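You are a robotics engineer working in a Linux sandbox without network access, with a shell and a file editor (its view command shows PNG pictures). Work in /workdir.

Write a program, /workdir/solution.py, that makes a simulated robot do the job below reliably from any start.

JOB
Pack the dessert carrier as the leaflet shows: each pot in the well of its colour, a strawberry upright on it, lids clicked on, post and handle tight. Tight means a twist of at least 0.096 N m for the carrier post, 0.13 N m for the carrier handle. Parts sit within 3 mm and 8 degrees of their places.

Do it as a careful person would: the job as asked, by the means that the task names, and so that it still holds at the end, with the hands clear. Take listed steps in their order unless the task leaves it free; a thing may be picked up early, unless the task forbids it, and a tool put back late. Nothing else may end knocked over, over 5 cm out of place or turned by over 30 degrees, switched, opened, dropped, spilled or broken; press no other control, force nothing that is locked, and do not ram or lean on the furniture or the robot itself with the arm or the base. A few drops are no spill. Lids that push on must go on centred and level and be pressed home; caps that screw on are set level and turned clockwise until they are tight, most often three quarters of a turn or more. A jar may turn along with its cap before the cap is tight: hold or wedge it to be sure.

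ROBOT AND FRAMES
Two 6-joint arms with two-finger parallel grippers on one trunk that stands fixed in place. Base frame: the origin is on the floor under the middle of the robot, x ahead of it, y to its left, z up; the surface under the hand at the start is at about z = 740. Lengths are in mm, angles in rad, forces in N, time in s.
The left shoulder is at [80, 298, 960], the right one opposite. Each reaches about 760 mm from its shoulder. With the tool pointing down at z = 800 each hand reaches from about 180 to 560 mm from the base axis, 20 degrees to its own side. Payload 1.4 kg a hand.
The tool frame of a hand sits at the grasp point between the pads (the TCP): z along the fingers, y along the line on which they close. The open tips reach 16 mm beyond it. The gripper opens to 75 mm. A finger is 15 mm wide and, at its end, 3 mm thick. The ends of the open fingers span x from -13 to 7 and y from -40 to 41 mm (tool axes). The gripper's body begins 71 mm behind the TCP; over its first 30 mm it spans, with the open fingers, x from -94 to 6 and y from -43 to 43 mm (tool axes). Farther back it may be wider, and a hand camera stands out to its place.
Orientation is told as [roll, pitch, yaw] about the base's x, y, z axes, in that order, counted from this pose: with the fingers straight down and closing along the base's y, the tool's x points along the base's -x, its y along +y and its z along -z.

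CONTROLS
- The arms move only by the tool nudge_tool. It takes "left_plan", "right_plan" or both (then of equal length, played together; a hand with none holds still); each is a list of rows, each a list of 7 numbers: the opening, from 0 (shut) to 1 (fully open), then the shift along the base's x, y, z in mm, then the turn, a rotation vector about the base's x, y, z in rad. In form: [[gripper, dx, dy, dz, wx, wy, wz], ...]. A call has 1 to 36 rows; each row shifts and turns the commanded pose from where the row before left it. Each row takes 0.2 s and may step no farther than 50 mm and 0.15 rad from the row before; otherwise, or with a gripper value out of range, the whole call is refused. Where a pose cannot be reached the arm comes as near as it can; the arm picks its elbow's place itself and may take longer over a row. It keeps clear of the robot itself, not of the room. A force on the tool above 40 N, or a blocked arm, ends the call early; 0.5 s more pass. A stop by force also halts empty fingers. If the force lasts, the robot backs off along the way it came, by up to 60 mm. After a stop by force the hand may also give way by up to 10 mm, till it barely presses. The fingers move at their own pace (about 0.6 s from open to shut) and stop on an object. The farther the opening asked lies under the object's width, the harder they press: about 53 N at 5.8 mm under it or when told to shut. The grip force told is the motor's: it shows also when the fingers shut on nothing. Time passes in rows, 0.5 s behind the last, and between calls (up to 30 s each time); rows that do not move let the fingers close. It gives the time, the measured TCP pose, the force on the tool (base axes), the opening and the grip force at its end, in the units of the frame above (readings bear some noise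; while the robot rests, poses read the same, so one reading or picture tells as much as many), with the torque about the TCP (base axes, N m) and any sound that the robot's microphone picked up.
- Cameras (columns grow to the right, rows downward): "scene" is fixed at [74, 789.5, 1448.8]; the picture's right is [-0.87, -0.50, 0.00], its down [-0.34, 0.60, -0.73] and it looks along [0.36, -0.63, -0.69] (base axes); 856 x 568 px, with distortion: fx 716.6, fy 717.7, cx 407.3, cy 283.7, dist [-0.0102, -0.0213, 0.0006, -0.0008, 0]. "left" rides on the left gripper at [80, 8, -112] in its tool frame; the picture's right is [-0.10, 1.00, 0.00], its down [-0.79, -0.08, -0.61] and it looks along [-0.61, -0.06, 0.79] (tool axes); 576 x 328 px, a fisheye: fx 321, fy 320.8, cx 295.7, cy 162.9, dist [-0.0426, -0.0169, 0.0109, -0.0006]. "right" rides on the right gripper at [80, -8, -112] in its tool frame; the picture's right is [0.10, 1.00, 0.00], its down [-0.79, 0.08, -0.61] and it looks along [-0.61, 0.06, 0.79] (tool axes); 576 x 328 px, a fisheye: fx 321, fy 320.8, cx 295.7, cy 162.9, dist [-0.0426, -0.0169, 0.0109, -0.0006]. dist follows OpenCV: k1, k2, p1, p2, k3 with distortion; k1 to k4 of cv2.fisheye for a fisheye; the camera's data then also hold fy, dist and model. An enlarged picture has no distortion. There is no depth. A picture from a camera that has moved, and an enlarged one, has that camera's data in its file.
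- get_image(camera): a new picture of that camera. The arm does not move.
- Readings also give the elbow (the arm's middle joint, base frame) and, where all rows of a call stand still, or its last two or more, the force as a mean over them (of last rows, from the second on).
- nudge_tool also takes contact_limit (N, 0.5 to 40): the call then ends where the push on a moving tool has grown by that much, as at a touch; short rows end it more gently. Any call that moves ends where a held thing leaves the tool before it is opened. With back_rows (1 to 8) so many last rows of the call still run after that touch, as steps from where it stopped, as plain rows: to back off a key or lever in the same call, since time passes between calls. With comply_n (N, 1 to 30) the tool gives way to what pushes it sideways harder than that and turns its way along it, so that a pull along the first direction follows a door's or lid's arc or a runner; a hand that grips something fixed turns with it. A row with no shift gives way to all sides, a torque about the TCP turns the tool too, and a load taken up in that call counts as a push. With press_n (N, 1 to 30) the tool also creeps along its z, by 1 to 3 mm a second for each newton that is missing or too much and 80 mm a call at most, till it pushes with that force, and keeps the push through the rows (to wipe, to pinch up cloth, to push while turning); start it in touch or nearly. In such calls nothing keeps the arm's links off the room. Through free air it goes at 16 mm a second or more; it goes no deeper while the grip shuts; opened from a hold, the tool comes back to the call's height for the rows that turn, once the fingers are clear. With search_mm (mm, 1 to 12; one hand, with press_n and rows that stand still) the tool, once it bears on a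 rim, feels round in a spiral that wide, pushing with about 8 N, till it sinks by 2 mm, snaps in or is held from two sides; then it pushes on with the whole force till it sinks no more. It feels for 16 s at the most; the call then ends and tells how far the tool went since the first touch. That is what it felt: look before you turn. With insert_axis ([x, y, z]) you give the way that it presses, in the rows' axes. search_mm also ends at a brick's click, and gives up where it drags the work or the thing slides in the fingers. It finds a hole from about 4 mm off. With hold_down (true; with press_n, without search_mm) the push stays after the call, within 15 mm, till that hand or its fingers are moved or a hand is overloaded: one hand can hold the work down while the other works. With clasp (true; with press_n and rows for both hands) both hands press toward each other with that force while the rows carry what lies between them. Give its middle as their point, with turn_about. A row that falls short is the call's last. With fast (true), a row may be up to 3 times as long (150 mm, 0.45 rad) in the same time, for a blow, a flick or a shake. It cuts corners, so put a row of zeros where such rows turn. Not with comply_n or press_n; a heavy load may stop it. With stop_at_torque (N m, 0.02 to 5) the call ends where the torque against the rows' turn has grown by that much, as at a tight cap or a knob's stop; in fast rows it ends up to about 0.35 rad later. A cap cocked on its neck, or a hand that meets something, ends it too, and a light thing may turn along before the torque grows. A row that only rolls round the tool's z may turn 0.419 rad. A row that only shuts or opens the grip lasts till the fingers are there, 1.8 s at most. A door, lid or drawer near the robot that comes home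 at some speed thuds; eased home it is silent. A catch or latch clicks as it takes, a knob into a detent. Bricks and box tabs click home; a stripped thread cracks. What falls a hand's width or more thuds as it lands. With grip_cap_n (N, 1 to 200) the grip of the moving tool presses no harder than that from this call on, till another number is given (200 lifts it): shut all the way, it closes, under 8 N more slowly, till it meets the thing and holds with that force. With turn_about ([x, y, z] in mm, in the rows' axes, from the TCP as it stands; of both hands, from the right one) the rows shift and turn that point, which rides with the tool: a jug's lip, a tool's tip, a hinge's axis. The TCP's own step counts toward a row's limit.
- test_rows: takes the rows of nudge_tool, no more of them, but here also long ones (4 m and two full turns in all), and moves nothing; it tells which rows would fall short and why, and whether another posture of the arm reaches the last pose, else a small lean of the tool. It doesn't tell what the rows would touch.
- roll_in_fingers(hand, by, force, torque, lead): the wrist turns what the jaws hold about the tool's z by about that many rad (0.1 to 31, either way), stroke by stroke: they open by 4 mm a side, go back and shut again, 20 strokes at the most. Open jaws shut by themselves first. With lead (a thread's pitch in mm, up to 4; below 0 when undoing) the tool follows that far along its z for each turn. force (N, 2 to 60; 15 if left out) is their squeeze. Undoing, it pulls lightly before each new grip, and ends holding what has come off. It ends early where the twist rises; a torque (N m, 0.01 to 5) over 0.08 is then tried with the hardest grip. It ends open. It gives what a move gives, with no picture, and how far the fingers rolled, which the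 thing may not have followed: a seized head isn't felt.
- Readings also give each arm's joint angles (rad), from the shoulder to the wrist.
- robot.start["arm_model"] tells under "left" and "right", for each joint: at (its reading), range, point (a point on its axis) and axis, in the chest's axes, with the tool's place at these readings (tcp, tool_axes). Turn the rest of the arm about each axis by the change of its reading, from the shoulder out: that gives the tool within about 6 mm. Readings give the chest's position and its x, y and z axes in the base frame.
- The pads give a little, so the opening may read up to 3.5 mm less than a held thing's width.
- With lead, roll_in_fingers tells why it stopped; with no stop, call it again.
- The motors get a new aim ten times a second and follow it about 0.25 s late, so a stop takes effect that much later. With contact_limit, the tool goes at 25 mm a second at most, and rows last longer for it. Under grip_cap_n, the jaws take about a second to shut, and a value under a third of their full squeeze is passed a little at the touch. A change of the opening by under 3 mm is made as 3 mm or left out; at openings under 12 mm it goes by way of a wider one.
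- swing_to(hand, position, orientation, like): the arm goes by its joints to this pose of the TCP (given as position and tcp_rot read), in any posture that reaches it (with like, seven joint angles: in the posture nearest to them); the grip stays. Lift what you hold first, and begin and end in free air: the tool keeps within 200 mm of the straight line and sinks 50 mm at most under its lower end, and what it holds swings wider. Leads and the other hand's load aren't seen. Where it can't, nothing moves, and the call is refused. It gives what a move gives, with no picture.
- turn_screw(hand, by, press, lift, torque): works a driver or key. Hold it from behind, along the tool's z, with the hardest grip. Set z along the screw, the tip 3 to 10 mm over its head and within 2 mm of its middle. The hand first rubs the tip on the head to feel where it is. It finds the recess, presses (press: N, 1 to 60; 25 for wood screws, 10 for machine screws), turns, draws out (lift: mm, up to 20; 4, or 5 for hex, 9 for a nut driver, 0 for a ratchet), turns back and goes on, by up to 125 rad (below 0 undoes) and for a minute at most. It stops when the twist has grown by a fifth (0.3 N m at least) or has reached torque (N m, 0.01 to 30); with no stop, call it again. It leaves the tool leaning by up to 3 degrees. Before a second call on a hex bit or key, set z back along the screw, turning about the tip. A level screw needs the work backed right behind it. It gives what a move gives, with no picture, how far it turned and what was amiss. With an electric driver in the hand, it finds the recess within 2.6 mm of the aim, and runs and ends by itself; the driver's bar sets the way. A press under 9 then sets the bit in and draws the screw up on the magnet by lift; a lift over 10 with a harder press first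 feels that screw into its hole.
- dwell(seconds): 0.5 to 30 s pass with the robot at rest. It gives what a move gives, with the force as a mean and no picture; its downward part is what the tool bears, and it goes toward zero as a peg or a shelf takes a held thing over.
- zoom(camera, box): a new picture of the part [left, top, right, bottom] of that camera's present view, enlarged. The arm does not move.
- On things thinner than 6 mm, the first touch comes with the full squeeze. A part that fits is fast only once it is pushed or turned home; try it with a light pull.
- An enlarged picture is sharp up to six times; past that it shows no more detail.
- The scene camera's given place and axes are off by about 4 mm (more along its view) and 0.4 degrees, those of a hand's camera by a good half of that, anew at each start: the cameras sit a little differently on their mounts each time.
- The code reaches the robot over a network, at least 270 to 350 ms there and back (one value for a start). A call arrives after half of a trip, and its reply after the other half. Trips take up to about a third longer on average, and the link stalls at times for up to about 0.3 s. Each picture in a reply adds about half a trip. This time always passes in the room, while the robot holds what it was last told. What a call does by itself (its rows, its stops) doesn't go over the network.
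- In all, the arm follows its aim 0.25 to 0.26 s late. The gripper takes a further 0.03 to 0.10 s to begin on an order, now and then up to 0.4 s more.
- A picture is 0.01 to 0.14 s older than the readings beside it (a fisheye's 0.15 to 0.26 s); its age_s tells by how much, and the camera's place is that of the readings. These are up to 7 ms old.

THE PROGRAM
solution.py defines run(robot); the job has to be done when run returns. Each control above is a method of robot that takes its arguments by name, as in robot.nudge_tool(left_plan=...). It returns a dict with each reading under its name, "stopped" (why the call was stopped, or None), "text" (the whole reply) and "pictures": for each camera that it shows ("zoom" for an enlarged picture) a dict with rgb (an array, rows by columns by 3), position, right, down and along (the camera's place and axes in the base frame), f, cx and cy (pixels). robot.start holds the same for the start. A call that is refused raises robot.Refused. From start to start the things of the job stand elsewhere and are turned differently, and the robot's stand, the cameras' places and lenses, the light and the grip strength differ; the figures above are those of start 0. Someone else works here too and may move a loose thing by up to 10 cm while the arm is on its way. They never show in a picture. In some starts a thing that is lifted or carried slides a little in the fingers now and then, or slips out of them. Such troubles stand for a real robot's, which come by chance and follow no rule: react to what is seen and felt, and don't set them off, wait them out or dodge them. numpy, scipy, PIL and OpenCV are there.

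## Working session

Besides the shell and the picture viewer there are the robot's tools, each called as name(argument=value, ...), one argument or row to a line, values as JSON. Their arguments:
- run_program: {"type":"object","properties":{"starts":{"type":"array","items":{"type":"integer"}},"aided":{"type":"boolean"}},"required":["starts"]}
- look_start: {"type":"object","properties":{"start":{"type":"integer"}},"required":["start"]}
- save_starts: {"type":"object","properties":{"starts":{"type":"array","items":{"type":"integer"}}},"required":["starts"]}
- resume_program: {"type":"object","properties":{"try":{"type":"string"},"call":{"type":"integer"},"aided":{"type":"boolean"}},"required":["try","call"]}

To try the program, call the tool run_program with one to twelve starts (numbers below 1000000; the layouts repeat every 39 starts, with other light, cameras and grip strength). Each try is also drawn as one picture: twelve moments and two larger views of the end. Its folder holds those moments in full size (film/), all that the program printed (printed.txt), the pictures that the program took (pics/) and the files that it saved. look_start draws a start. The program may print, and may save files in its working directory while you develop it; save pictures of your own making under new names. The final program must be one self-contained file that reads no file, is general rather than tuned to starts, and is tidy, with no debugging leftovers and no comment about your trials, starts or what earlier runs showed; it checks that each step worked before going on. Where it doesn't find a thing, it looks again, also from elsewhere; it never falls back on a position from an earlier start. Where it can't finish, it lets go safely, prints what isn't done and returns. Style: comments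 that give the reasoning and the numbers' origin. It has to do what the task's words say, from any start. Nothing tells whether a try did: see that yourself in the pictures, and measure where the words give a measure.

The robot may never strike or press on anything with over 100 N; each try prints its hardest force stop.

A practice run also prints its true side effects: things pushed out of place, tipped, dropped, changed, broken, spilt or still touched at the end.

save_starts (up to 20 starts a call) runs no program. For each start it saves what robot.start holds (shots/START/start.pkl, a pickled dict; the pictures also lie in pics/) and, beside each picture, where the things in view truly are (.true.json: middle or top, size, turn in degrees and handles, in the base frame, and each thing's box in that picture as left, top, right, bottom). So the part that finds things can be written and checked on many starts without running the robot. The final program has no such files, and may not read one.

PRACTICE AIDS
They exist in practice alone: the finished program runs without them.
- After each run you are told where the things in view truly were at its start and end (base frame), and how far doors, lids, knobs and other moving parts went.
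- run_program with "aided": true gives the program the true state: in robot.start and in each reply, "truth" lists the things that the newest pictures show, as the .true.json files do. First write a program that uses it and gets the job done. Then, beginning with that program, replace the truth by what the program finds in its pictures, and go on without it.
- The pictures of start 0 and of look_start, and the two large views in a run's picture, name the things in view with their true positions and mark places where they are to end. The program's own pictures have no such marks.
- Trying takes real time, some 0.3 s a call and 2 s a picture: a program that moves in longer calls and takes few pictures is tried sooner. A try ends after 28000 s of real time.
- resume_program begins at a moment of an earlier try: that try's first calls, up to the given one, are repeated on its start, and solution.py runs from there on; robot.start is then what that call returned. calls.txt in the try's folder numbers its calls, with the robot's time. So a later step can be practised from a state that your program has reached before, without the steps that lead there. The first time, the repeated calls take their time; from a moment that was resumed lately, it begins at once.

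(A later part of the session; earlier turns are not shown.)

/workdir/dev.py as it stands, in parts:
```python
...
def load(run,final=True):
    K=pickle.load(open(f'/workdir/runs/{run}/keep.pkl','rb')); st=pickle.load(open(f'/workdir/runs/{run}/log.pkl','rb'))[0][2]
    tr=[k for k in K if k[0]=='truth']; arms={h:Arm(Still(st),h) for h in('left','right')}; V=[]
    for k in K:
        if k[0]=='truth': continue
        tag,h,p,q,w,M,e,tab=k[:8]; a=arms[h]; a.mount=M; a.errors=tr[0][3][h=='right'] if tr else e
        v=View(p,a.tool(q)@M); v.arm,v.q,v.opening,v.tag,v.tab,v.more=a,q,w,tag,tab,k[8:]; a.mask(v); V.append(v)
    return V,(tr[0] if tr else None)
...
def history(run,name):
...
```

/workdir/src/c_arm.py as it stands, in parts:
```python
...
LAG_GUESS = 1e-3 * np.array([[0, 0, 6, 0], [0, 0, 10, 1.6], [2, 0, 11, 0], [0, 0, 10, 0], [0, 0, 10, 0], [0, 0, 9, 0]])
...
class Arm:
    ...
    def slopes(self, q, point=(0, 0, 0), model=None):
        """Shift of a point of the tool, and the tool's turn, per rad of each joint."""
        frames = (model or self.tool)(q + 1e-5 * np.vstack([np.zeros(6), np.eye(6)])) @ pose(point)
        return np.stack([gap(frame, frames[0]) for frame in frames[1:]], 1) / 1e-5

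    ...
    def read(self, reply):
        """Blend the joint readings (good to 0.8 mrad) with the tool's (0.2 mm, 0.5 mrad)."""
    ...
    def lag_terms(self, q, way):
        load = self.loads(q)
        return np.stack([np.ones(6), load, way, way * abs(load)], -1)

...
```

```bash
cd /workdir && cat t_drift3.py; cat > t_x.py <<'E'
exec(open('dev.py').read())
run=sys.argv[1]; name=sys.argv[2]
L=pickle.load(open(f'runs/{run}/log.pkl','rb'))
print([i for i,(n,k,r) in enumerate(L) if n=='swing_to' and k['hand']==name]); print(L[30][2]['text'][:900])
a,H=history(run,name); rows=[]
for j,(i,r,q,w,F,T) in enumerate(H[1:],1):
    mv=q-H[j-1][2]; way=np.sign(r[-1]-r[max(-len(r),-5)])
    if len(r)>6 and (abs(r[-1]-r[-6])>.004).sum()>=5:
        res=r[-1]-q-(a.lag_terms(q,way)*LAG_GUESS).sum(1)
        rows.append(np.r_[i,(a.slopes(q,model=a.forward)@res)*[1,1,1,1e3,1e3,1e3]])
rows=np.array(rows)
for c in np.array_split(rows,9): print(c[0,0],len(c),np.median(c[:,1:],0).round(1))
E
python3 t_x.py 019_start67 left
```

```text
exec(open('dev.py').read())
run=sys.argv[1]; L=pickle.load(open(f'runs/{run}/log.pkl','rb')); name='left'
def hist(f):
    a=Arm(Still(L[0][2]),name); C=a.forward(a.q); out=[]
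    for i,(n,k,r) in enumerate(L):
        if n=='swing_to' and k['hand']==name: C=pose(k['position'],Rotation.from_euler('xyz',k['orientation']).as_matrix()@DOWN_AXES)
        if n=='nudge_tool' and name+'_plan' in k:
            for row in k[name+'_plan']: C=nudged(C,f(np.array(row[1:])))
            a.read(r)
            if i in(250,264,278,293,308,326,344,362): out.append(gap(C,a.forward(a.q))*DEG)
    return np.array(out)
print(hist(lambda r:r).T)
print(hist(lambda r:np.r_[r[:3].round(1),r[3:]]).T)
print(hist(lambda r:np.r_[r[:3],r[3:].round(3)]).T)
print(hist(lambda r:np.r_[r[:3]*(norm(r[:3])>0.2),r[3:]]).T[:3])
for i in (243,244,258,259,260): print(np.array(L[i][1]['left_plan']).sum(0), L[i][2]['text'].split('\n')[9:11])
[190, 203]
taken
4.0 9 [ 1.2 -0.5  2.3 -1.3 -8.9 -1.6]
98.0 9 [ 0.7  0.5  2.  -2.  -3.9  0.9]
125.0 9 [ 1.5  0.3  2.2 -0.5 -7.1 -1.7]
162.0 9 [ 0.2  0.3  2.   2.4  4.5 -3.8]
207.0 9 [  3.4  -0.9   5.   -1.3 -17.5  -1.3]
271.0 9 [  2.5  -0.6   2.5  -2.4 -10.3   0.3]
377.0 8 [ 2.3 -1.1  4.  -3.2 -9.1  1.3]
457.0 8 [ 0.1  0.6  4.6 -0.9 -1.2  2. ]
592.0 8 [-3.9  2.   5.2 -5.9  8.5 19.8]
```

```bash
cd /workdir && wc -l src/*.py && cat src/a_geom.py src/b_vision.py
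```

```text
    80 src/a_geom.py
   277 src/b_vision.py
   383 src/c_arm.py
   183 src/d_things.py
   265 src/e_world.py
   502 src/f_hands.py
   302 src/g_job.py
    69 src/h_run.py
  2061 total
import functools
import itertools
from typing import NamedTuple

import cv2
import numpy as np
from scipy.ndimage import gaussian_filter1d, map_coordinates
from scipy.optimize import least_squares
from scipy.spatial.transform import Rotation

TABLE = 740.0
UP = np.array([0.0, 0.0, 1.0])
DOWN_AXES = np.diag([-1.0, 1.0, -1.0])  # tool axes at roll = pitch = yaw = 0


# ------------------------------------------------------------------ geometry

def rot(vector):
    return cv2.Rodrigues(np.asarray(vector, float))[0]


def rotvec(matrix):
    return Rotation.from_matrix(matrix).as_rotvec()


def pose(position=(0, 0, 0), axes=None):
    out = np.eye(4)
    out[:3, 3] = position
    if axes is not None:
        out[:3, :3] = axes
    return out


def inv(frame):
    return pose(-frame[:3, :3].T @ frame[:3, 3], frame[:3, :3].T)


def apply(frame, points):
    return np.asarray(points, float) @ frame[:3, :3].T + frame[:3, 3]


def nudged(frame, step):
    """The frame shifted by step[:3] and turned by step[3:] about its own origin, in outer axes."""
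    return pose(frame[:3, 3] + step[:3], rot(step[3:]) @ frame[:3, :3])


def shifted(frame, shift):
    return pose(frame[:3, 3] + shift, frame[:3, :3])


def gap(frame, origin):
    """The step that takes origin to frame."""
    return np.r_[frame[:3, 3] - origin[:3, 3], rotvec(frame[:3, :3] @ origin[:3, :3].T)]


def upright(x, y, z=TABLE, yaw=0.0):
    return pose((x, y, z), rot(yaw * UP))


def yaw_of(frame):
    return np.arctan2(frame[1, 0], frame[0, 0])


def hand_axes(yaw, lean=0.0):
    """Tool axes: yaw about the vertical; lean > 0 points the fingers away from the camera."""
    return rot(yaw * UP) @ rot([0, -lean, 0]) @ DOWN_AXES


def wrap(angle, period=2 * np.pi):
    return (angle + period / 2) % period - period / 2


def norm(vector):
    return np.linalg.norm(vector, axis=-1)


def heading(angle):
    return np.array([np.cos(angle), np.sin(angle), 0.0])


# -------------------------------------------------------------------- colour

# Colours relative to the table top's, which cancels each camera's cast and exposure:
# (log R/G, log B/G, least and greatest log brightness, spread of the first two).
PALETTE = {
    "table": [(0.0, 0.0, -0.55, 0.2, 0.035)],
    "white": [(0.19, -0.15, -0.15, 0.5, 0.04)],
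    "black": [(0.18, -0.11, -2.2, -0.75, 0.06)],
    "grey": [(0.15, -0.07, -0.75, -0.35, 0.04)],
    "yellow": [(0.24, -0.72, -0.55, 0.25, 0.06), (0.22, -0.52, -0.35, 0.25, 0.055)],
    "pink": [(0.48, -0.04, -0.4, 0.3, 0.05), (0.60, 0.0, -0.5, 0.1, 0.05), (0.38, -0.04, -0.3, 0.25, 0.04)],
    "purple": [(0.28, 0.18, -0.55, 0.1, 0.06), (0.42, 0.38, -0.8, -0.1, 0.07)],
    "brown": [(0.36, -0.23, -0.75, -0.2, 0.06), (0.56, -0.36, -1.3, -0.45, 0.07)],
    "red": [(1.2, -0.12, -1.6, -0.6, 0.17)],
    "blue": [(-0.48, 0.29, -0.9, -0.1, 0.09)],
    "wood": [(0.34, -0.48, -0.4, 0.15, 0.04)],
    "green": [(-0.06, -0.29, -0.4, 0.15, 0.045)],
    "floor": [(0.68, -0.38, -0.45, 0.1, 0.06)],
}
FLAVOURS = ("yellow", "pink", "purple", "brown")
DARK = 8.0  # added before taking logarithms, so that the grain in dark pixels stays small


def log_colour(rgb, table):
    level = np.log(rgb + DARK) - np.log(table + DARK)
    return np.stack([level[..., 0] - level[..., 1], level[..., 2] - level[..., 1], level.mean(-1)])


class View:
    """A picture with its lens, its colour classes and the camera's pose (x right, y down, z along)."""

    def __init__(self, picture, frame):
        self.picture, self.frame = picture, frame
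        self.rgb = picture["rgb"]
        self.height, self.width = self.rgb.shape[:2]
        self.hidden = np.zeros((self.height, self.width), np.uint8)
        self.classes, self.table = {}, None

    def pixels(self, points):
        """Where points, given in the camera's frame, appear."""
        lens, (x, y, z) = self.picture, np.moveaxis(points, -1, 0)
        k = lens.get("dist")
        if lens.get("model") == "fisheye":
            radius = np.maximum(np.hypot(x, y), 1e-9)
            angle = np.minimum(np.arctan2(radius, z), 1.5)
            scale = angle * np.polyval([k[3], k[2], k[1], k[0], 1], angle ** 2) / radius
            u, v = x * scale, y * scale
        else:
            u, v = x / np.maximum(z, 1), y / np.maximum(z, 1)
            if k is not None:
                r2 = np.minimum(u * u + v * v, 1.5)
                scale = np.polyval([k[4], k[1], k[0], 1], r2)
                u, v = (u * scale + 2 * k[2] * u * v + k[3] * (r2 + 2 * u * u),
                        v * scale + 2 * k[3] * u * v + k[2] * (r2 + 2 * v * v))
        return np.stack([lens["cx"] + lens["f"] * u, lens["cy"] + lens.get("fy", lens["f"]) * v], -1)

    def project(self, points):
        return self.pixels(apply(inv(self.frame), points))

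    def visible(self, uv):
        u, v = np.moveaxis(np.rint(uv).astype(int), -1, 0)
        inside = (u >= 2) & (v >= 2) & (u < self.width - 2) & (v < self.height - 2)
        return inside & (self.hidden[v.clip(0, self.height - 1), u.clip(0, self.width - 1)] == 0)

    def colours(self, uv):
        return np.stack([map_coordinates(self.rgb[..., c], [uv[..., 1], uv[..., 0]], float, 1, "nearest")
                         for c in range(3)], -1)

    def classify(self, table=None):
        """Find the table's colour (near an earlier one, if given) and share each pixel among the classes."""
        smooth = cv2.GaussianBlur(self.rgb.astype(np.float32), (0, 0), 0.6)
        few = smooth[::3, ::3][self.hidden[::3, ::3] == 0]
        if table is None:  # the table is the commonest colour that is bluer than it is red
            blue = few[(few[:, 2] > 1.06 * few[:, 0]) & (few[:, 2] < 1.8 * few[:, 0]) & (few[:, 1] > few[:, 0])
                       & (few[:, 1] > 60)]
            table = np.median(blue if len(blue) > 50 else few, axis=0)
        for spread in (0.08, 0.05):
            u, v, level = log_colour(few, table)
            same = few[(np.hypot(u, v) < spread) & (abs(level) < 0.5)]
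            if len(same) > 400:
                same = same[same[:, 1] >= np.percentile(same[:, 1], 25)]  # without the shadows
                table = np.median(same, axis=0)
        self.table, colour = table, log_colour(smooth, table).astype(np.float32)
        scores = {}
        for name, kinds in PALETTE.items():
            best = np.full(self.hidden.shape, 1e3, np.float32)
            for u, v, low, high, spread in kinds:
                shades = [(u, v, low, high)]
                for level in np.arange(high, low, -0.1):  # bright shades are clipped in overexposed pictures
                    rgb = (table + DARK) * np.exp(np.array([u, 0, v]) - (u + v) / 3 + level) - DARK
                    if rgb.max() > 255 and (rgb.min() < 215 or name in ("table", "white")):
                        clipped = log_colour(np.minimum(rgb, 255), table)
                        shades.append((*clipped, clipped[2]))
                for a, b, low, high in np.float32(shades):
                    hue = ((colour[0] - a) ** 2 + (colour[1] - b) ** 2) / np.float32(spread ** 2)
                    best = np.minimum(best, hue + 100 * (colour[2] - colour[2].clip(low, high)) ** 2)
            scores[name] = 1 / (1 + best / 4) ** 4
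        total = sum(scores.values()) + 1e-4
        self.classes = {name: (255 * score / total).astype(np.uint8) for name, score in scores.items()}
        return self

    def share(self, names, uv):
        """How far the colour at some pixels is one of the named ones, from 0 to 1."""
        image, maps = sum(self.classes[name] for name in names), uv.reshape(-1, *uv.shape[-2:]).astype(np.float32)
        return cv2.remap(image, maps, None, cv2.INTER_LINEAR).reshape(uv.shape[:-1]) / np.float32(255)


# ------------------------------------------------------------------ outlines

RING = np.linspace(0, 2 * np.pi, 72, endpoint=False)


def lathe(profile, at=(0, 0, 0)):
    """Points on the circles (radius, height) of a turned shape."""
    return np.vstack([np.c_[r * np.cos(RING), r * np.sin(RING), np.full(len(RING), z)] for r, z in profile]) + at


def rounded_box(half, radius, at):
    arc = np.linspace(0, np.pi / 2, 4)
    corner = np.array([[np.cos(a) * np.cos(b), np.cos(a) * np.sin(b), np.sin(a)] for a in arc for b in arc])
    corner = corner * radius + np.array(half) - radius
    return np.vstack([corner * sign for sign in itertools.product((1, -1), repeat=3)]) + at


def seen_from(eye, points, target):
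    """Pinhole picture of points from eye, looking at target; its axes are right-handed like a camera's."""
    along = (target - eye) / norm(target - eye)
    right = np.cross([0.31, 0.9, 0.13], along)
    right /= norm(right)
    rays = points - eye
    flat = np.c_[rays @ right, rays @ np.cross(along, right)]
    return (1000 * flat / np.maximum(rays @ along, 1)[:, None]).astype(np.float32)


def within(polygon, points, margin=0.0):
    """Which points lie inside a convex polygon, or less than margin outside it."""
    hull = cv2.convexHull(polygon)[:, 0]
    edge = np.roll(hull, -1, axis=0) - hull
    normal = np.c_[edge[:, 1], -edge[:, 0]] / np.maximum(norm(edge), 1e-9)[:, None]
    return ((points @ normal.T - (hull * normal).sum(1)) < margin).all(1)


class Body:
    """A convex piece of a thing; its silhouette has the colours `inside` on one side, `outside` on the other.

    Where it is `faint`, a mere step in shade counts as an edge too, if less. With no colours
    given, it is a mirror that looks darker than what lies behind it.
    """

    def __init__(self, points, inside=None, outside=None, count=60, faint=False):
        self.points, self.inside, self.outside, self.count, self.faint = points, inside, outside, count, faint

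    def outline(self, eye):
        """Points on the silhouette and directions along it (clockwise in the picture)."""
        flat = seen_from(eye, self.points, self.points.mean(0))
        first = cv2.convexHull(flat, returnPoints=False)[:, 0]
        second = np.roll(first, -1)
        length = norm(flat[second] - flat[first])
        ends = np.cumsum(length)
        marks = (np.arange(self.count) + 0.5) * ends[-1] / self.count
        k = np.searchsorted(ends, marks)
        step = self.points[second[k]] - self.points[first[k]]
        return self.points[second[k]] - step * ((ends[k] - marks) / length[k])[:, None], step

    def covers(self, eye, points, margin=8.0):
        target = self.points.mean(0)
        return within(seen_from(eye, self.points, target), seen_from(eye, points, target), margin)


class Hole(Body):
    """What shows through a stack of circles; `inside` is the colour seen through them."""

    def outline(self, eye):
        circles = self.points.reshape(-1, len(RING), 3)
        flat = seen_from(eye, self.points, self.points.mean(0)).reshape(len(circles), -1, 2)
        points, steps = [], []
        for k, circle in enumerate(circles):
            keep = np.arange(len(RING)) % max(1, len(RING) // self.count) == 0
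            for other in set(range(len(circles))) - {k}:
                keep &= within(flat[other], flat[k])
            turn = np.sign(cv2.contourArea(flat[k], oriented=True))
            points.append(circle[keep])
            steps.append(turn * (np.roll(circle, -1, axis=0) - np.roll(circle, 1, axis=0))[keep])
        return np.vstack(points), np.vstack(steps)


def find_edges(view, uv, normal, body, reach):
    """Along each outward normal: the offset of the step between the body's colours, and how clear it is."""
    pace = 0.5 if reach < 10 else 1.0
    side = int(round(2.0 / pace))
    offsets = np.arange(-reach - 3, reach + 3 + pace / 2, pace)
    line = uv[:, None] + normal[:, None] * offsets[None, :, None]
    along = normal[:, None, ::-1] * [-1, 1]
    lines = np.stack([line - along, line, line + along])
    colours = view.colours(lines).mean(0)
    if body.inside or body.outside:
        inner = view.share(body.inside, lines).mean(0) if body.inside else None
        outer = view.share(body.outside, lines).mean(0) if body.outside else None
        inner, outer = 1 - outer if inner is None else inner, 1 - inner if outer is None else outer
        if body.faint:
            inner, outer = (inner, np.maximum(outer, 0.4)) if body.inside else (np.maximum(inner, 0.4), outer)
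        step = np.roll(inner, side, axis=1) * np.roll(outer, -side, axis=1)
    else:
        level = np.log(colours.mean(-1) + DARK)
        step = np.clip(5 * (np.roll(level, -side, axis=1) - np.roll(level, side, axis=1)), 0, 1)
    change = gaussian_filter1d(colours, 0.6 / pace, axis=1, order=1) / pace
    slope = norm(change) / view.table.mean()
    score = step * np.minimum(slope, 0.08) * np.exp(-0.5 * (offsets / reach) ** 2) * (abs(offsets) <= reach)
    row, k = np.arange(len(uv)), score.argmax(1).clip(3, len(offsets) - 4)
    clear = step[row, k] * (slope[row, k] > 0.02)
    # The edge lies where the colour changes fastest from the one side's to the other's.
    far = (k + 2 * side).clip(0, len(offsets) - 1), (k - 2 * side).clip(0, len(offsets) - 1)
    rate = (change * (colours[row, far[0]] - colours[row, far[1]])[:, None]).sum(-1)
    for _ in range(side + 1):
        k = (k + np.argmax([rate[row, k - 1], rate[row, k], rate[row, k + 1]], axis=0) - 1).clip(1, len(offsets) - 2)
    before, peak, after = rate[row, k - 1], rate[row, k], rate[row, k + 1]
    found = offsets[k] + pace * np.clip(0.5 * (before - after) / np.minimum(before - 2 * peak + after, -1e-6), -1, 1)
    return found, clear * view.visible(uv + normal * found[:, None])


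class Fit:
    """Moves a model until its outlines lie on the pictures' edges.

    place(x) lists (view, the thing's pose in the camera's frame, bodies, screens); screens are
    bodies in the thing's frame that hide what lies behind them. x stays near `start` within `spread`.
    """

    def __init__(self, place, start, spread, reaches=(10, 5, 3, 2), first=None):
        self.place, start, spread = place, np.array(start, float), np.array(spread, float)
        self.x = start.copy() if first is None else np.array(first, float)
        self.support, self.count, self.cover = 0.0, 0, np.diag(spread ** 2)
        for reach in reaches:
            self.measure(reach)
            if sum(len(seen[1]) for seen in self.seen) < 6:
                self.support, self.count = 0.0, 0
                return
            clear = np.concatenate([seen[4] for seen in self.seen])
            for scale in (reach / 2, reach / 4, max(0.5, reach / 6)):
                miss = self.misses(self.x)
                slopes = np.stack([(self.misses(self.x + 1e-3 * d) - miss) * 1e3 for d in np.diag(spread)], 1)
                # Neighbouring edge points err alike, so each counts as if it were good to 1.5 px only.
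                weight = clear / (1 + (miss / scale) ** 2) ** 2 / 1.5 ** 2
                normal = slopes.T * weight @ slopes + np.eye(len(spread))
                self.x -= spread * np.linalg.solve(normal, slopes.T @ (weight * miss) + (self.x - start) / spread)
        self.cover = np.linalg.inv(normal) * np.outer(spread, spread)
        self.count = int((abs(self.misses(self.x)) < 1.3).sum())
        self.support = self.count / max(self.expected, 1)

    def measure(self, reach):
        self.seen, self.expected = [], 0
        for index, (view, frame, bodies, screens) in enumerate(self.place(self.x)):
            eye = inv(frame)[:3, 3]
            for body in bodies:
                points, steps = body.outline(eye)
                if not len(points):
                    continue
                uv = view.pixels(apply(frame, points))
                along = view.pixels(apply(frame, points + 0.01 * steps / norm(steps)[:, None])) - uv
                normal = along[:, ::-1] * [1, -1] / np.maximum(norm(along), 1e-9)[:, None]
                keep = view.visible(uv)
                for screen in screens:
                    if screen is not body:
                        keep &= ~screen.covers(eye, points)
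                self.expected += keep.sum()
                if keep.any():
                    points, uv, normal = points[keep], uv[keep], normal[keep]
                    found, clear = find_edges(view, uv, normal, body, reach)
                    good = clear > 0.25
                    self.seen.append((index, points[good], (uv + normal * found[:, None])[good], normal[good],
                                      clear[good]))

    def misses(self, x):
        placed = self.place(x)
        return np.concatenate([((placed[i][0].pixels(apply(placed[i][1], points)) - uv) * normal).sum(1)
                               for i, points, uv, normal, _ in self.seen])
```

```bash
cd /workdir && cat src/c_arm.py
```

```text
# ---------------------------------------------------------------------- arms

# Link lengths as robot.start["arm_model"] gives them, with all joints at zero.
SHOULDER_OUT, UPPER_ARM, FOREARM, ELBOW_KINK, WRIST = 20.0, 264.0, 252.24, 0.2402, 74.0
TCP_FROM_WRIST = np.array([44.0, 0.0, 166.3])
JOINTS = [0, 1, 3, 4, 5, 6]  # of the seven readings; the third is fixed
YAW, SHOULDER, ELBOW, PITCH, SWING, ROLL = range(6)
STIFFNESS = np.array([80.0, 80.0, 80.0, 10.0, 10.0, 10.0])  # N m/rad, from the sag under a known load
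OPEN = 75.0

# The true hand is not where it is read. Its error is modelled by joint offsets, joint sag per N m
# and a shift and tilt of the arm's foot; these are their expected sizes.
ERROR_SPREAD = np.array([0.04] * 6 + [0.004, 0.004, 0.012, 0.012] + [3.0] * 3 + [0.012] * 3)

# Friction leaves a joint behind its command by (1, load, way, way * |load|) times these, in rad.
LAG_GUESS = 1e-3 * np.array([[0, 0, 6, 0], [0, 0, 10, 1.6], [2, 0, 11, 0], [0, 0, 10, 0], [0, 0, 10, 0], [0, 0, 9, 0]])
LAG_SPREAD = 1e-3 * np.array([[1, 1, 2, 1], [4, 0.6, 4, 0.5], [4, 0.6, 4, 0.5], [3, 3, 4, 3], [3, 3, 4, 3], [2, 1, 4, 1]])


class Trouble(Exception):
    """A step did not work."""


def turns(axis, angles):
    return Rotation.from_rotvec(np.outer(np.ravel(angles), np.eye(3)[axis])).as_matrix().reshape(*np.shape(angles), 3, 3)


def finger(width, side):
    """The corners of a finger's tip, middle and root sections (x from, x to, thickness, z), from its silhouette."""
    sections = ((-4.6, 6.9, 2.9, 15.7), (-26, 6.5, 7.8, -10.5), (-46, 7, 22, -45), (-62, 7, 26, -50), (-66, 7, 26, -66))
    return np.array([[(x, side * (width / 2 + y), z) for x in (back, front) for y in (0.15, thick)]
                     for back, front, thick, z in sections])


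def hand_screens(width):
    """What the hand hides from its own camera."""
    pieces = [Body(np.vstack(finger(width, side)[k:k + n]), ("black", "grey"), count=40)
              for side in (1, -1) for k, n in ((0, 2), (1, 2), (2, 3))]
    return pieces + [Body(rounded_box((51, 56, 20), 1, (-42, 0, -81)), None)]


class Arm:
    """One arm: its kinematics, its calibration and moves that make up for joint friction."""

    def __init__(self, robot, name):
        self.robot, self.name, self.side = robot, name, 1 if name == "right" else -1
        model = robot.start["arm_model"][name]
        self.limits = np.array(model["range"])[JOINTS] + [0.04, -0.04]
        self.limits[ELBOW, 0] = 0.55  # short of the straight arm, where small steps need great joint moves
        self.root = np.array([*model["point"][0][:2], robot.start["chest position"][2]])
        self.errors, self.sightings = np.zeros(len(ERROR_SPREAD)), []
        self.lags, self.lag_model = [[] for _ in JOINTS], LAG_GUESS.copy()
        self.snapped = False
        self.read(robot.start)
        self.command, self.way, self.bias = self.q.copy(), np.zeros(6), np.zeros(6)
        self.aimed = self.forward(self.q)  # the robot's commanded pose
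        self.opening, self.table, self.held, self.parked = min(self.width, OPEN), None, None, False
        self.mount = inv(self.forward(self.q)) @ camera_pose(robot.start["pictures"][name])

    # -- kinematics

    def forward(self, q):
        """The tool's pose for joint angles, as the robot reckons it."""
        q = np.moveaxis(np.asarray(q, float), -1, 0)
        upper, fore, pitch = q[1], q[1] + q[2] - ELBOW_KINK, q[1] + q[2] + q[3]
        out = SHOULDER_OUT + UPPER_ARM * np.sin(upper) + FOREARM * np.sin(fore) + WRIST * np.sin(pitch)
        up = UPPER_ARM * np.cos(upper) + FOREARM * np.cos(fore) + WRIST * np.cos(pitch)
        yaw = self.side * q[0]
        frame = np.zeros((*np.shape(out), 4, 4))
        frame[..., :3, :3] = (turns(2, yaw) @ turns(1, pitch) @ turns(0, self.side * (q[4] - np.pi / 2))
                              @ turns(2, self.side * q[5]))
        wrist = self.root + np.stack([out * np.cos(yaw), out * np.sin(yaw), up], -1)
        frame[..., :3, 3], frame[..., 3, 3] = wrist + frame[..., :3, :3] @ TCP_FROM_WRIST, 1
        return frame

    def wrist_angles(self, yaw, axes):
        local = turns(2, -yaw) @ axes
        return (np.arctan2(-local[..., 0, 2], -local[..., 2, 2]) + np.pi,
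                np.pi / 2 - self.side * np.arcsin(local[..., 1, 2].clip(-1, 1)),
                self.side * np.arctan2(local[..., 1, 0], local[..., 1, 1]))

    def backward(self, frame):
        x, y, z = np.moveaxis(frame[..., :3, 3] - frame[..., :3, :3] @ TCP_FROM_WRIST - self.root, -1, 0)
        yaw = np.arctan2(y, x)
        pitch, swing, roll = self.wrist_angles(yaw, frame[..., :3, :3])
        out, up = np.hypot(x, y) - SHOULDER_OUT - WRIST * np.sin(pitch), z - WRIST * np.cos(pitch)
        bend = np.arccos(np.clip((out ** 2 + up ** 2 - UPPER_ARM ** 2 - FOREARM ** 2) / (2 * UPPER_ARM * FOREARM), -1, 1))
        upper = np.arctan2(out, up) - np.arctan2(FOREARM * np.sin(bend), UPPER_ARM + FOREARM * np.cos(bend))
        return np.stack([self.side * yaw, upper, bend + ELBOW_KINK, pitch - upper - bend - ELBOW_KINK, swing, roll], -1)

    @staticmethod
    def loads(q):
        """Rough gravity torques (N m) on the joints, for links of about a kilogram each."""
        q = np.moveaxis(np.asarray(q, float), -1, 0)
        pitch = q[1] + q[2] + q[3]
        hand = np.sin(pitch) * (1.0 + 0.6 * np.sin(q[4]))
        elbow = 5.2 * np.sin(q[1] + q[2] - ELBOW_KINK) + hand
        return np.stack([0 * hand, 8.5 * np.sin(q[1]) + elbow, elbow, hand, 0.6 * np.cos(pitch) * np.cos(q[4]), 0 * hand], -1)

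    def bends(self, q, errors):
        return errors[:6] + self.loads(q) * np.r_[0, errors[6:10], 0]

    def foot(self, errors):
        return nudged(pose(self.root), errors[10:]) @ pose(-self.root)

    def tool(self, q=None, errors=None):
        """Where the tool truly is."""
        q, errors = self.q if q is None else q, self.errors if errors is None else errors
        return self.foot(errors) @ self.forward(q + self.bends(q, errors))

    def solve(self, frame):
        """The joint readings at which the tool truly is at frame."""
        true = self.backward(inv(self.foot(self.errors)) @ frame)
        return true - self.bends(true - self.bends(true, self.errors), self.errors)

    def room(self, q):
        """How far the joints are from their limits; negative where a pose is out of reach."""
        return np.minimum(q - self.limits[:, 0], self.limits[:, 1] - q).min(-1)

    def slopes(self, q, point=(0, 0, 0), model=None):
        """Shift of a point of the tool, and the tool's turn, per rad of each joint."""
        frames = (model or self.tool)(q + 1e-5 * np.vstack([np.zeros(6), np.eye(6)])) @ pose(point)
        return np.stack([gap(frame, frames[0]) for frame in frames[1:]], 1) / 1e-5

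    # -- readings and rows

    def read(self, reply):
        """Blend the joint readings (good to 0.8 mrad) with the tool's (0.2 mm, 0.5 mrad)."""
        q = np.array(reply[self.name + "_joint angles"])[JOINTS]
        frame = pose(reply[self.name + "_position"],
                     Rotation.from_euler("xyz", reply[self.name + "_tcp_rot"]).as_matrix() @ DOWN_AXES)
        weight = np.array([4e-3] * 3 + [1.6] * 3)
        slopes = self.slopes(q, model=self.forward) * weight[:, None]
        self.q = q + np.linalg.solve(slopes.T @ slopes + np.eye(6), slopes.T @ (gap(frame, self.forward(q)) * weight))
        self.width, self.squeeze = reply[self.name + "_width"], reply[self.name + "_gripper_force"]
        self.force = np.array(reply.get(self.name + "_mean force", reply[self.name + "_force"]))
        self.torque = np.array(reply[self.name + "_torque"])
        self.reply, self.snapped = reply, self.snapped or "snap" in str(reply.get("heard"))

    def send(self, commands, still=2, **options):
        """Command a series of joint angles, one to a row; False if the robot stopped early."""
        # Rows are steps, so a pose that the robot can't take would leave all the later ones astray.
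        path = np.vstack([self.command, commands])
        if self.room(path).min() < min(self.room(self.command), 0) - 0.1 or abs(np.diff(path, axis=0)).max() > 0.8:
            raise Trouble(f"the {self.name} arm can't go that way")
        rows = []
        for frame in self.forward(commands):
            step = gap(frame, self.aimed)
            for parts in range(int(max(norm(step[:3]) / 49.5, norm(step[3:]) / 0.149)) + 1, 0, -1):
                # The robot rounds each shift to 0.1 mm, which adds up over many rows unless the rest is carried on.
                step = gap(frame, self.aimed) / parts
                rows.append(np.r_[step[:3].round(1), step[3:].round(4)])
                self.aimed = nudged(self.aimed, rows[-1])
        rows = [[self.opening / OPEN, *map(float, row)] for row in rows + [np.zeros(6)] * still]
        for first in range(0, len(rows), 36):
            self.read(self.robot.nudge_tool(**{self.name + "_plan": rows[first:first + 36]}, **options))
            if self.reply["stopped"] or "short by" in self.reply["text"]:
                self.resync()
                return False
        self.command = np.array(commands[-1])
        return True

    def resync(self):
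        """After a stop the robot's commanded pose is unknown: give it a known one, where the arm is."""
        reply = self.reply
        self.command, self.way, self.bias = self.q.copy(), np.zeros(6), np.zeros(6)
        frame = self.aimed = self.forward(self.q)
        angles = Rotation.from_matrix(frame[:3, :3] @ DOWN_AXES).as_euler("xyz")
        try:
            self.read(self.robot.swing_to(hand=self.name, position=frame[:3, 3].tolist(), orientation=angles.tolist(),
                                          like=list(reply[self.name + "_joint angles"])))
        except self.robot.Refused:
            pass
        self.reply = reply

    # -- friction

    def lag_terms(self, q, way):
        load = self.loads(q)
        return np.stack([np.ones(6), load, way, way * abs(load)], -1)

    def lag(self, q, way):
        return (self.lag_terms(q, way) * self.lag_model).sum(1)

    def learn_lag(self, moved):
        """Refit the friction of the joints that have just slid to rest in free air."""
        terms = self.lag_terms(self.q, self.way)
        for k in np.flatnonzero(moved):
            lag = self.command[k] - self.q[k]
            if abs(lag - terms[k] @ self.lag_model[k]) < 0.025:
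                self.lags[k] = self.lags[k][-40:] + [np.r_[terms[k] * LAG_SPREAD[k], lag - terms[k] @ LAG_GUESS[k]]]
                data = np.array(self.lags[k]) / 0.003
                change = np.linalg.solve(data[:, :4].T @ data[:, :4] + np.eye(4), data[:, :4].T @ data[:, 4])
                self.lag_model[k] = LAG_GUESS[k] + change * LAG_SPREAD[k]

    def follow(self, path, free=True, extra=0.0, **options):
        """Go through joint angles, each joint's command leading it by its friction, plus `extra`."""
        commands, reached, slid, bias = [], self.q.copy(), np.zeros(6), self.bias
        for q, more in zip(path, np.broadcast_to(extra, np.shape(path))):
            moves = abs(q - reached) > 5e-4
            way = np.where(moves, np.sign(q - reached), self.way)
            slid = np.where(way == self.way, slid, 0) + abs(q - reached) * moves
            # A joint that goes on the way it came keeps, for a while, the lag that it was seen to have.
            bias = np.where(way == self.way, bias, 0) * np.exp(-abs(q - reached) / 0.3)
            self.way, reached = way, np.where(moves, q, reached)
            # A joint that is to stay is commanded to the middle of its friction, where it sticks best.
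            commands.append(reached + self.lag(reached, way * (slid > 0)) + bias * (slid > 0) + more)
        before = self.q
        done = self.send(np.array(commands), **options)
        self.bias = bias * done
        if done and free:
            self.learn_lag(slid > 0.012)
            seen = (self.command - self.q - self.lag(self.q, self.way)).clip(-0.02, 0.02)
            # Half of a slid joint's lag beyond the model is chance; that of a stuck joint is all real.
            stuck = abs(self.q - before) < 0.0015
            self.bias = np.where(slid > 0, np.where(stuck, np.where(seen * self.way > 0, seen, bias), (seen + bias) / 2), bias)
        return done

    def glide(self, *legs, speed=46.0, **options):
        """Follow lines of joint angles at up to `speed` mm a row, easing in and out of each."""
        steps = [self.q]
        for leg in legs:
            path = np.vstack([steps[-1], leg])
            frames = self.forward(path)
            turn = Rotation.from_matrix(frames[1:, :3, :3] @ frames[:-1, :3, :3].transpose(0, 2, 1)).magnitude()
            rows = np.r_[0, np.cumsum(np.maximum(norm(np.diff(frames[:, :3, 3], axis=0)) / speed, turn / 0.135) + 1e-9)]
            count = np.arange(int(rows[-1]) + 3 if rows[-1] > 0.01 else 1)
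            marks = np.cumsum(np.minimum(np.minimum((count + 1) / 2, (len(count) - count) ** 1.5 / 6), 1))
            steps += list(np.stack([np.interp(marks * rows[-1] / marks[-1], rows, angle) for angle in path.T], 1))
        return self.follow(np.array(steps[1:]), **options)

    # -- moves

    def line(self, start, end):
        """Joint angles along a straight line between two poses of the tool."""
        step = gap(end, start)
        shares = np.linspace(0, 1, int(max(norm(step[:3]) / 8, norm(step[3:]) / 0.05)) + 2)[1:]
        return self.solve(np.array([nudged(start, share * step) for share in shares]))

    def sweep(self, start, end):
        """Joint angles from one posture to another, with the hand kept level in between."""
        shares = np.linspace(0, 1, int(abs(end - start).max() / 0.04) + 2)[1:, None]
        path = start + shares * (end - start)
        axes = self.forward(path)[:, :3, :3]
        up = np.einsum("nij,nj->ni", axes, (1 - shares) * self.forward(start)[2, :3] + shares * axes[-1, 2])
        axes = Rotation.from_rotvec(np.cross(up / norm(up)[:, None], UP)).as_matrix() @ axes
        pitch, swing, roll = self.wrist_angles(self.side * path[:, YAW], axes)
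        path[:, PITCH:] = np.c_[pitch - path[:, SHOULDER] - path[:, ELBOW], swing, roll]
        return path.clip(*(self.limits + [-0.03, 0.03]).T)

    def above(self, frame, height):
        """The pose raised to a height, and drawn in or pushed out until it is within reach."""
        if height <= frame[2, 3]:
            return frame
        out = (frame[:3, 3] - self.root) * [1, 1, 0]
        shifts = [UP * (height - frame[2, 3]) * rise + out / norm(out) * reach
                  for rise in (1, 0.7, 0.4) for reach in sorted(range(-160, 100, 10), key=abs)]
        frames = np.array([shifted(frame, shift) for shift in shifts] + [frame])
        return frames[np.argmax(np.r_[self.room(self.solve(frames))[:-1] > 0, True])]

    def nearest(self, target, point=(0, 0, 0), tilt=0.02, height=0.3):
        """Joint angles that bring a point of the tool to its place at the target pose, moving few joints.

        The wrist's joints stop more exactly than the great ones, so they do the work as long as the
        tool's attitude stays within `tilt` and the point's height within `height`.
        """
        goal, weight = target @ pose(point), np.array([1, 1, 0.3 / height, 5, 5, 5])
        for joints in ([PITCH, SWING], [PITCH, SWING, ROLL], [SHOULDER, PITCH, SWING], [SHOULDER, PITCH, SWING, ROLL],
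                       [YAW, SHOULDER, PITCH, SWING, ROLL], [SHOULDER, ELBOW, PITCH, SWING, ROLL]):
            q = self.q.copy()
            for _ in range(3):
                miss = gap(goal, self.tool(q) @ pose(point))
                q[joints] += np.linalg.lstsq(self.slopes(q, point)[:, joints] * weight[:, None], miss * weight, rcond=None)[0]
            miss = gap(goal, self.tool(q) @ pose(point))
            if (norm(miss[:2]) < 0.3 and abs(miss[2]) < height and norm(miss[3:5]) < tilt and abs(miss[5]) < 0.04
                    and self.room(q) > -0.03):
                return q
        return self.solve(target)

    def settle(self, target, point=(0, 0, 0), within=0.8, tilt=0.02, height=2.5, tries=4):
        """Correct the pose until the point is within so many mm of its place; gives the remaining miss."""
        for left in range(tries, -1, -1):
            miss = gap(target @ pose(point), self.tool() @ pose(point))
            if left == 0 or (norm(miss[:2]) < within and abs(miss[2]) < height + 0.5 and norm(miss[3:5]) < 1.3 * tilt
                             and abs(miss[5]) < 0.06):
                return miss
            self.glide([self.nearest(target, point, tilt, height)], speed=8)

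    def dipped(self, point, height):
        """The joint angles at which the shoulder alone has brought a point of the tool to a height."""
        q = self.q.copy()
        for _ in range(3):
            q[SHOULDER] += (height - apply(self.tool(q), point)[2]) / self.slopes(q, point)[2, SHOULDER]
        return q

    def aim(self, point, goal, within):
        """Steer with the wrist until the shoulder alone will bring a point of the tool down onto a goal.

        Every joint that slides stops a millimetre or so off, so the last move is left to a single one.
        """
        for left in range(6, -1, -1):
            low = self.dipped(point, goal[2])
            miss, slopes = (goal - apply(self.tool(low), point))[:2], self.slopes(low, point)
            say("aim", miss)  # DEV
            if norm(miss) < within * (1.5 if left < 3 else 1) or not left:
                return
            wrist = slopes[:, [PITCH, SWING]]
            step = np.linalg.solve((wrist - np.outer(slopes[:, SHOULDER], wrist[2] / slopes[2, SHOULDER]))[:2], miss)
            q = self.q.copy()
            q[[PITCH, SWING]] += step * (abs(step) > 0.35 * abs(step).max())
            self.follow([q])

    def dip(self, point, height, force=0.0):
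        """Bring a point of the tool to a height with the shoulder alone, or press with a force short of it."""
        q = self.dipped(point, height)
        path = np.linspace(self.q, q, 4)[1:]
        return self.follow(path, not force, np.outer([0, 0.5, 1], self.push(q, force, point)))

    def sunk(self, point, goal):
        """Joint angles that take a point of the tool down to a goal; the wrist steers, so no great joint turns back."""
        q = self.q.copy()
        for _ in range(3):
            miss, slopes = goal - apply(self.tool(q), point), self.slopes(q, point)
            q += np.linalg.solve(slopes, [0, 0, miss[2], 0, 0, 0]) * [0, 1, 1, 1, 0, 0]
            q[[PITCH, SWING]] += np.linalg.solve(slopes[:2, [PITCH, SWING]], miss[:2])
        return q

    def push(self, q, force, point):
        """What to add to a command so that a point of the tool presses down with a force."""
        return -self.slopes(q, point)[2] / 1000 * force / STIFFNESS

    def grip(self, opening, force=200.0):
        """Move the fingers, pressing with no more than `force`."""
        self.opening = float(np.clip(opening, 0, OPEN))
        self.send([self.command], still=0, grip_cap_n=force)
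        for _ in range(6):
            before = self.width
            if abs(self.width - self.opening) < 2:
                break
            self.send([self.command], still=0)
            if abs(self.width - before) < 0.5 and self.squeeze > 0.3 * min(force, 10):
                break

    def rest(self):
        """Take the friction's lead out of the command, so that nothing pulls on what the hand touches."""
        return self.follow([self.q], free=False, still=0)

    # -- the camera

    def look(self):
        picture = self.robot.get_image(camera=self.name)["pictures"][self.name]
        view = View(picture, self.tool() @ self.mount)
        view.arm, view.q, view.opening = self, self.q.copy(), self.width
        self.mask(view)
        self.table = view.classify(self.table).table
        return view

    def mask(self, view):
        view.hidden[:] = 0
        for body in hand_screens(view.opening):
            outline = view.pixels(apply(inv(self.mount), body.outline(self.mount[:3, 3])[0]))
            cv2.fillPoly(view.hidden, [np.rint(outline).astype(np.int32)], 1)
        view.hidden = cv2.dilate(view.hidden, np.ones((7, 7), np.uint8))

    def calibrate_mount(self, views):
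        """Find where the camera sits on the hand from the outline of the open fingers."""
        screens = hand_screens(OPEN)
        edges, rest = [screens[k] for k in (0, 1, 3, 4)], Body(rounded_box((60, 80, 25), 1, (-50, 0, -67)), None)
        for view in views:
            view.hidden[:] = 0
        fit = Fit(lambda x: [(view, inv(nudged(self.mount, x)), edges, edges + [rest]) for view in views],
                  np.zeros(6), [2.5] * 3 + [0.003] * 3, (12, 6, 3, 2))
        if fit.support > 0.5:
            self.mount = nudged(self.mount, fit.x)
        for view in views:
            self.mask(view)


def camera_pose(picture):
    return pose(picture["position"],
                Rotation.from_matrix(np.array([picture["right"], picture["down"], picture["along"]]).T).as_matrix())
```

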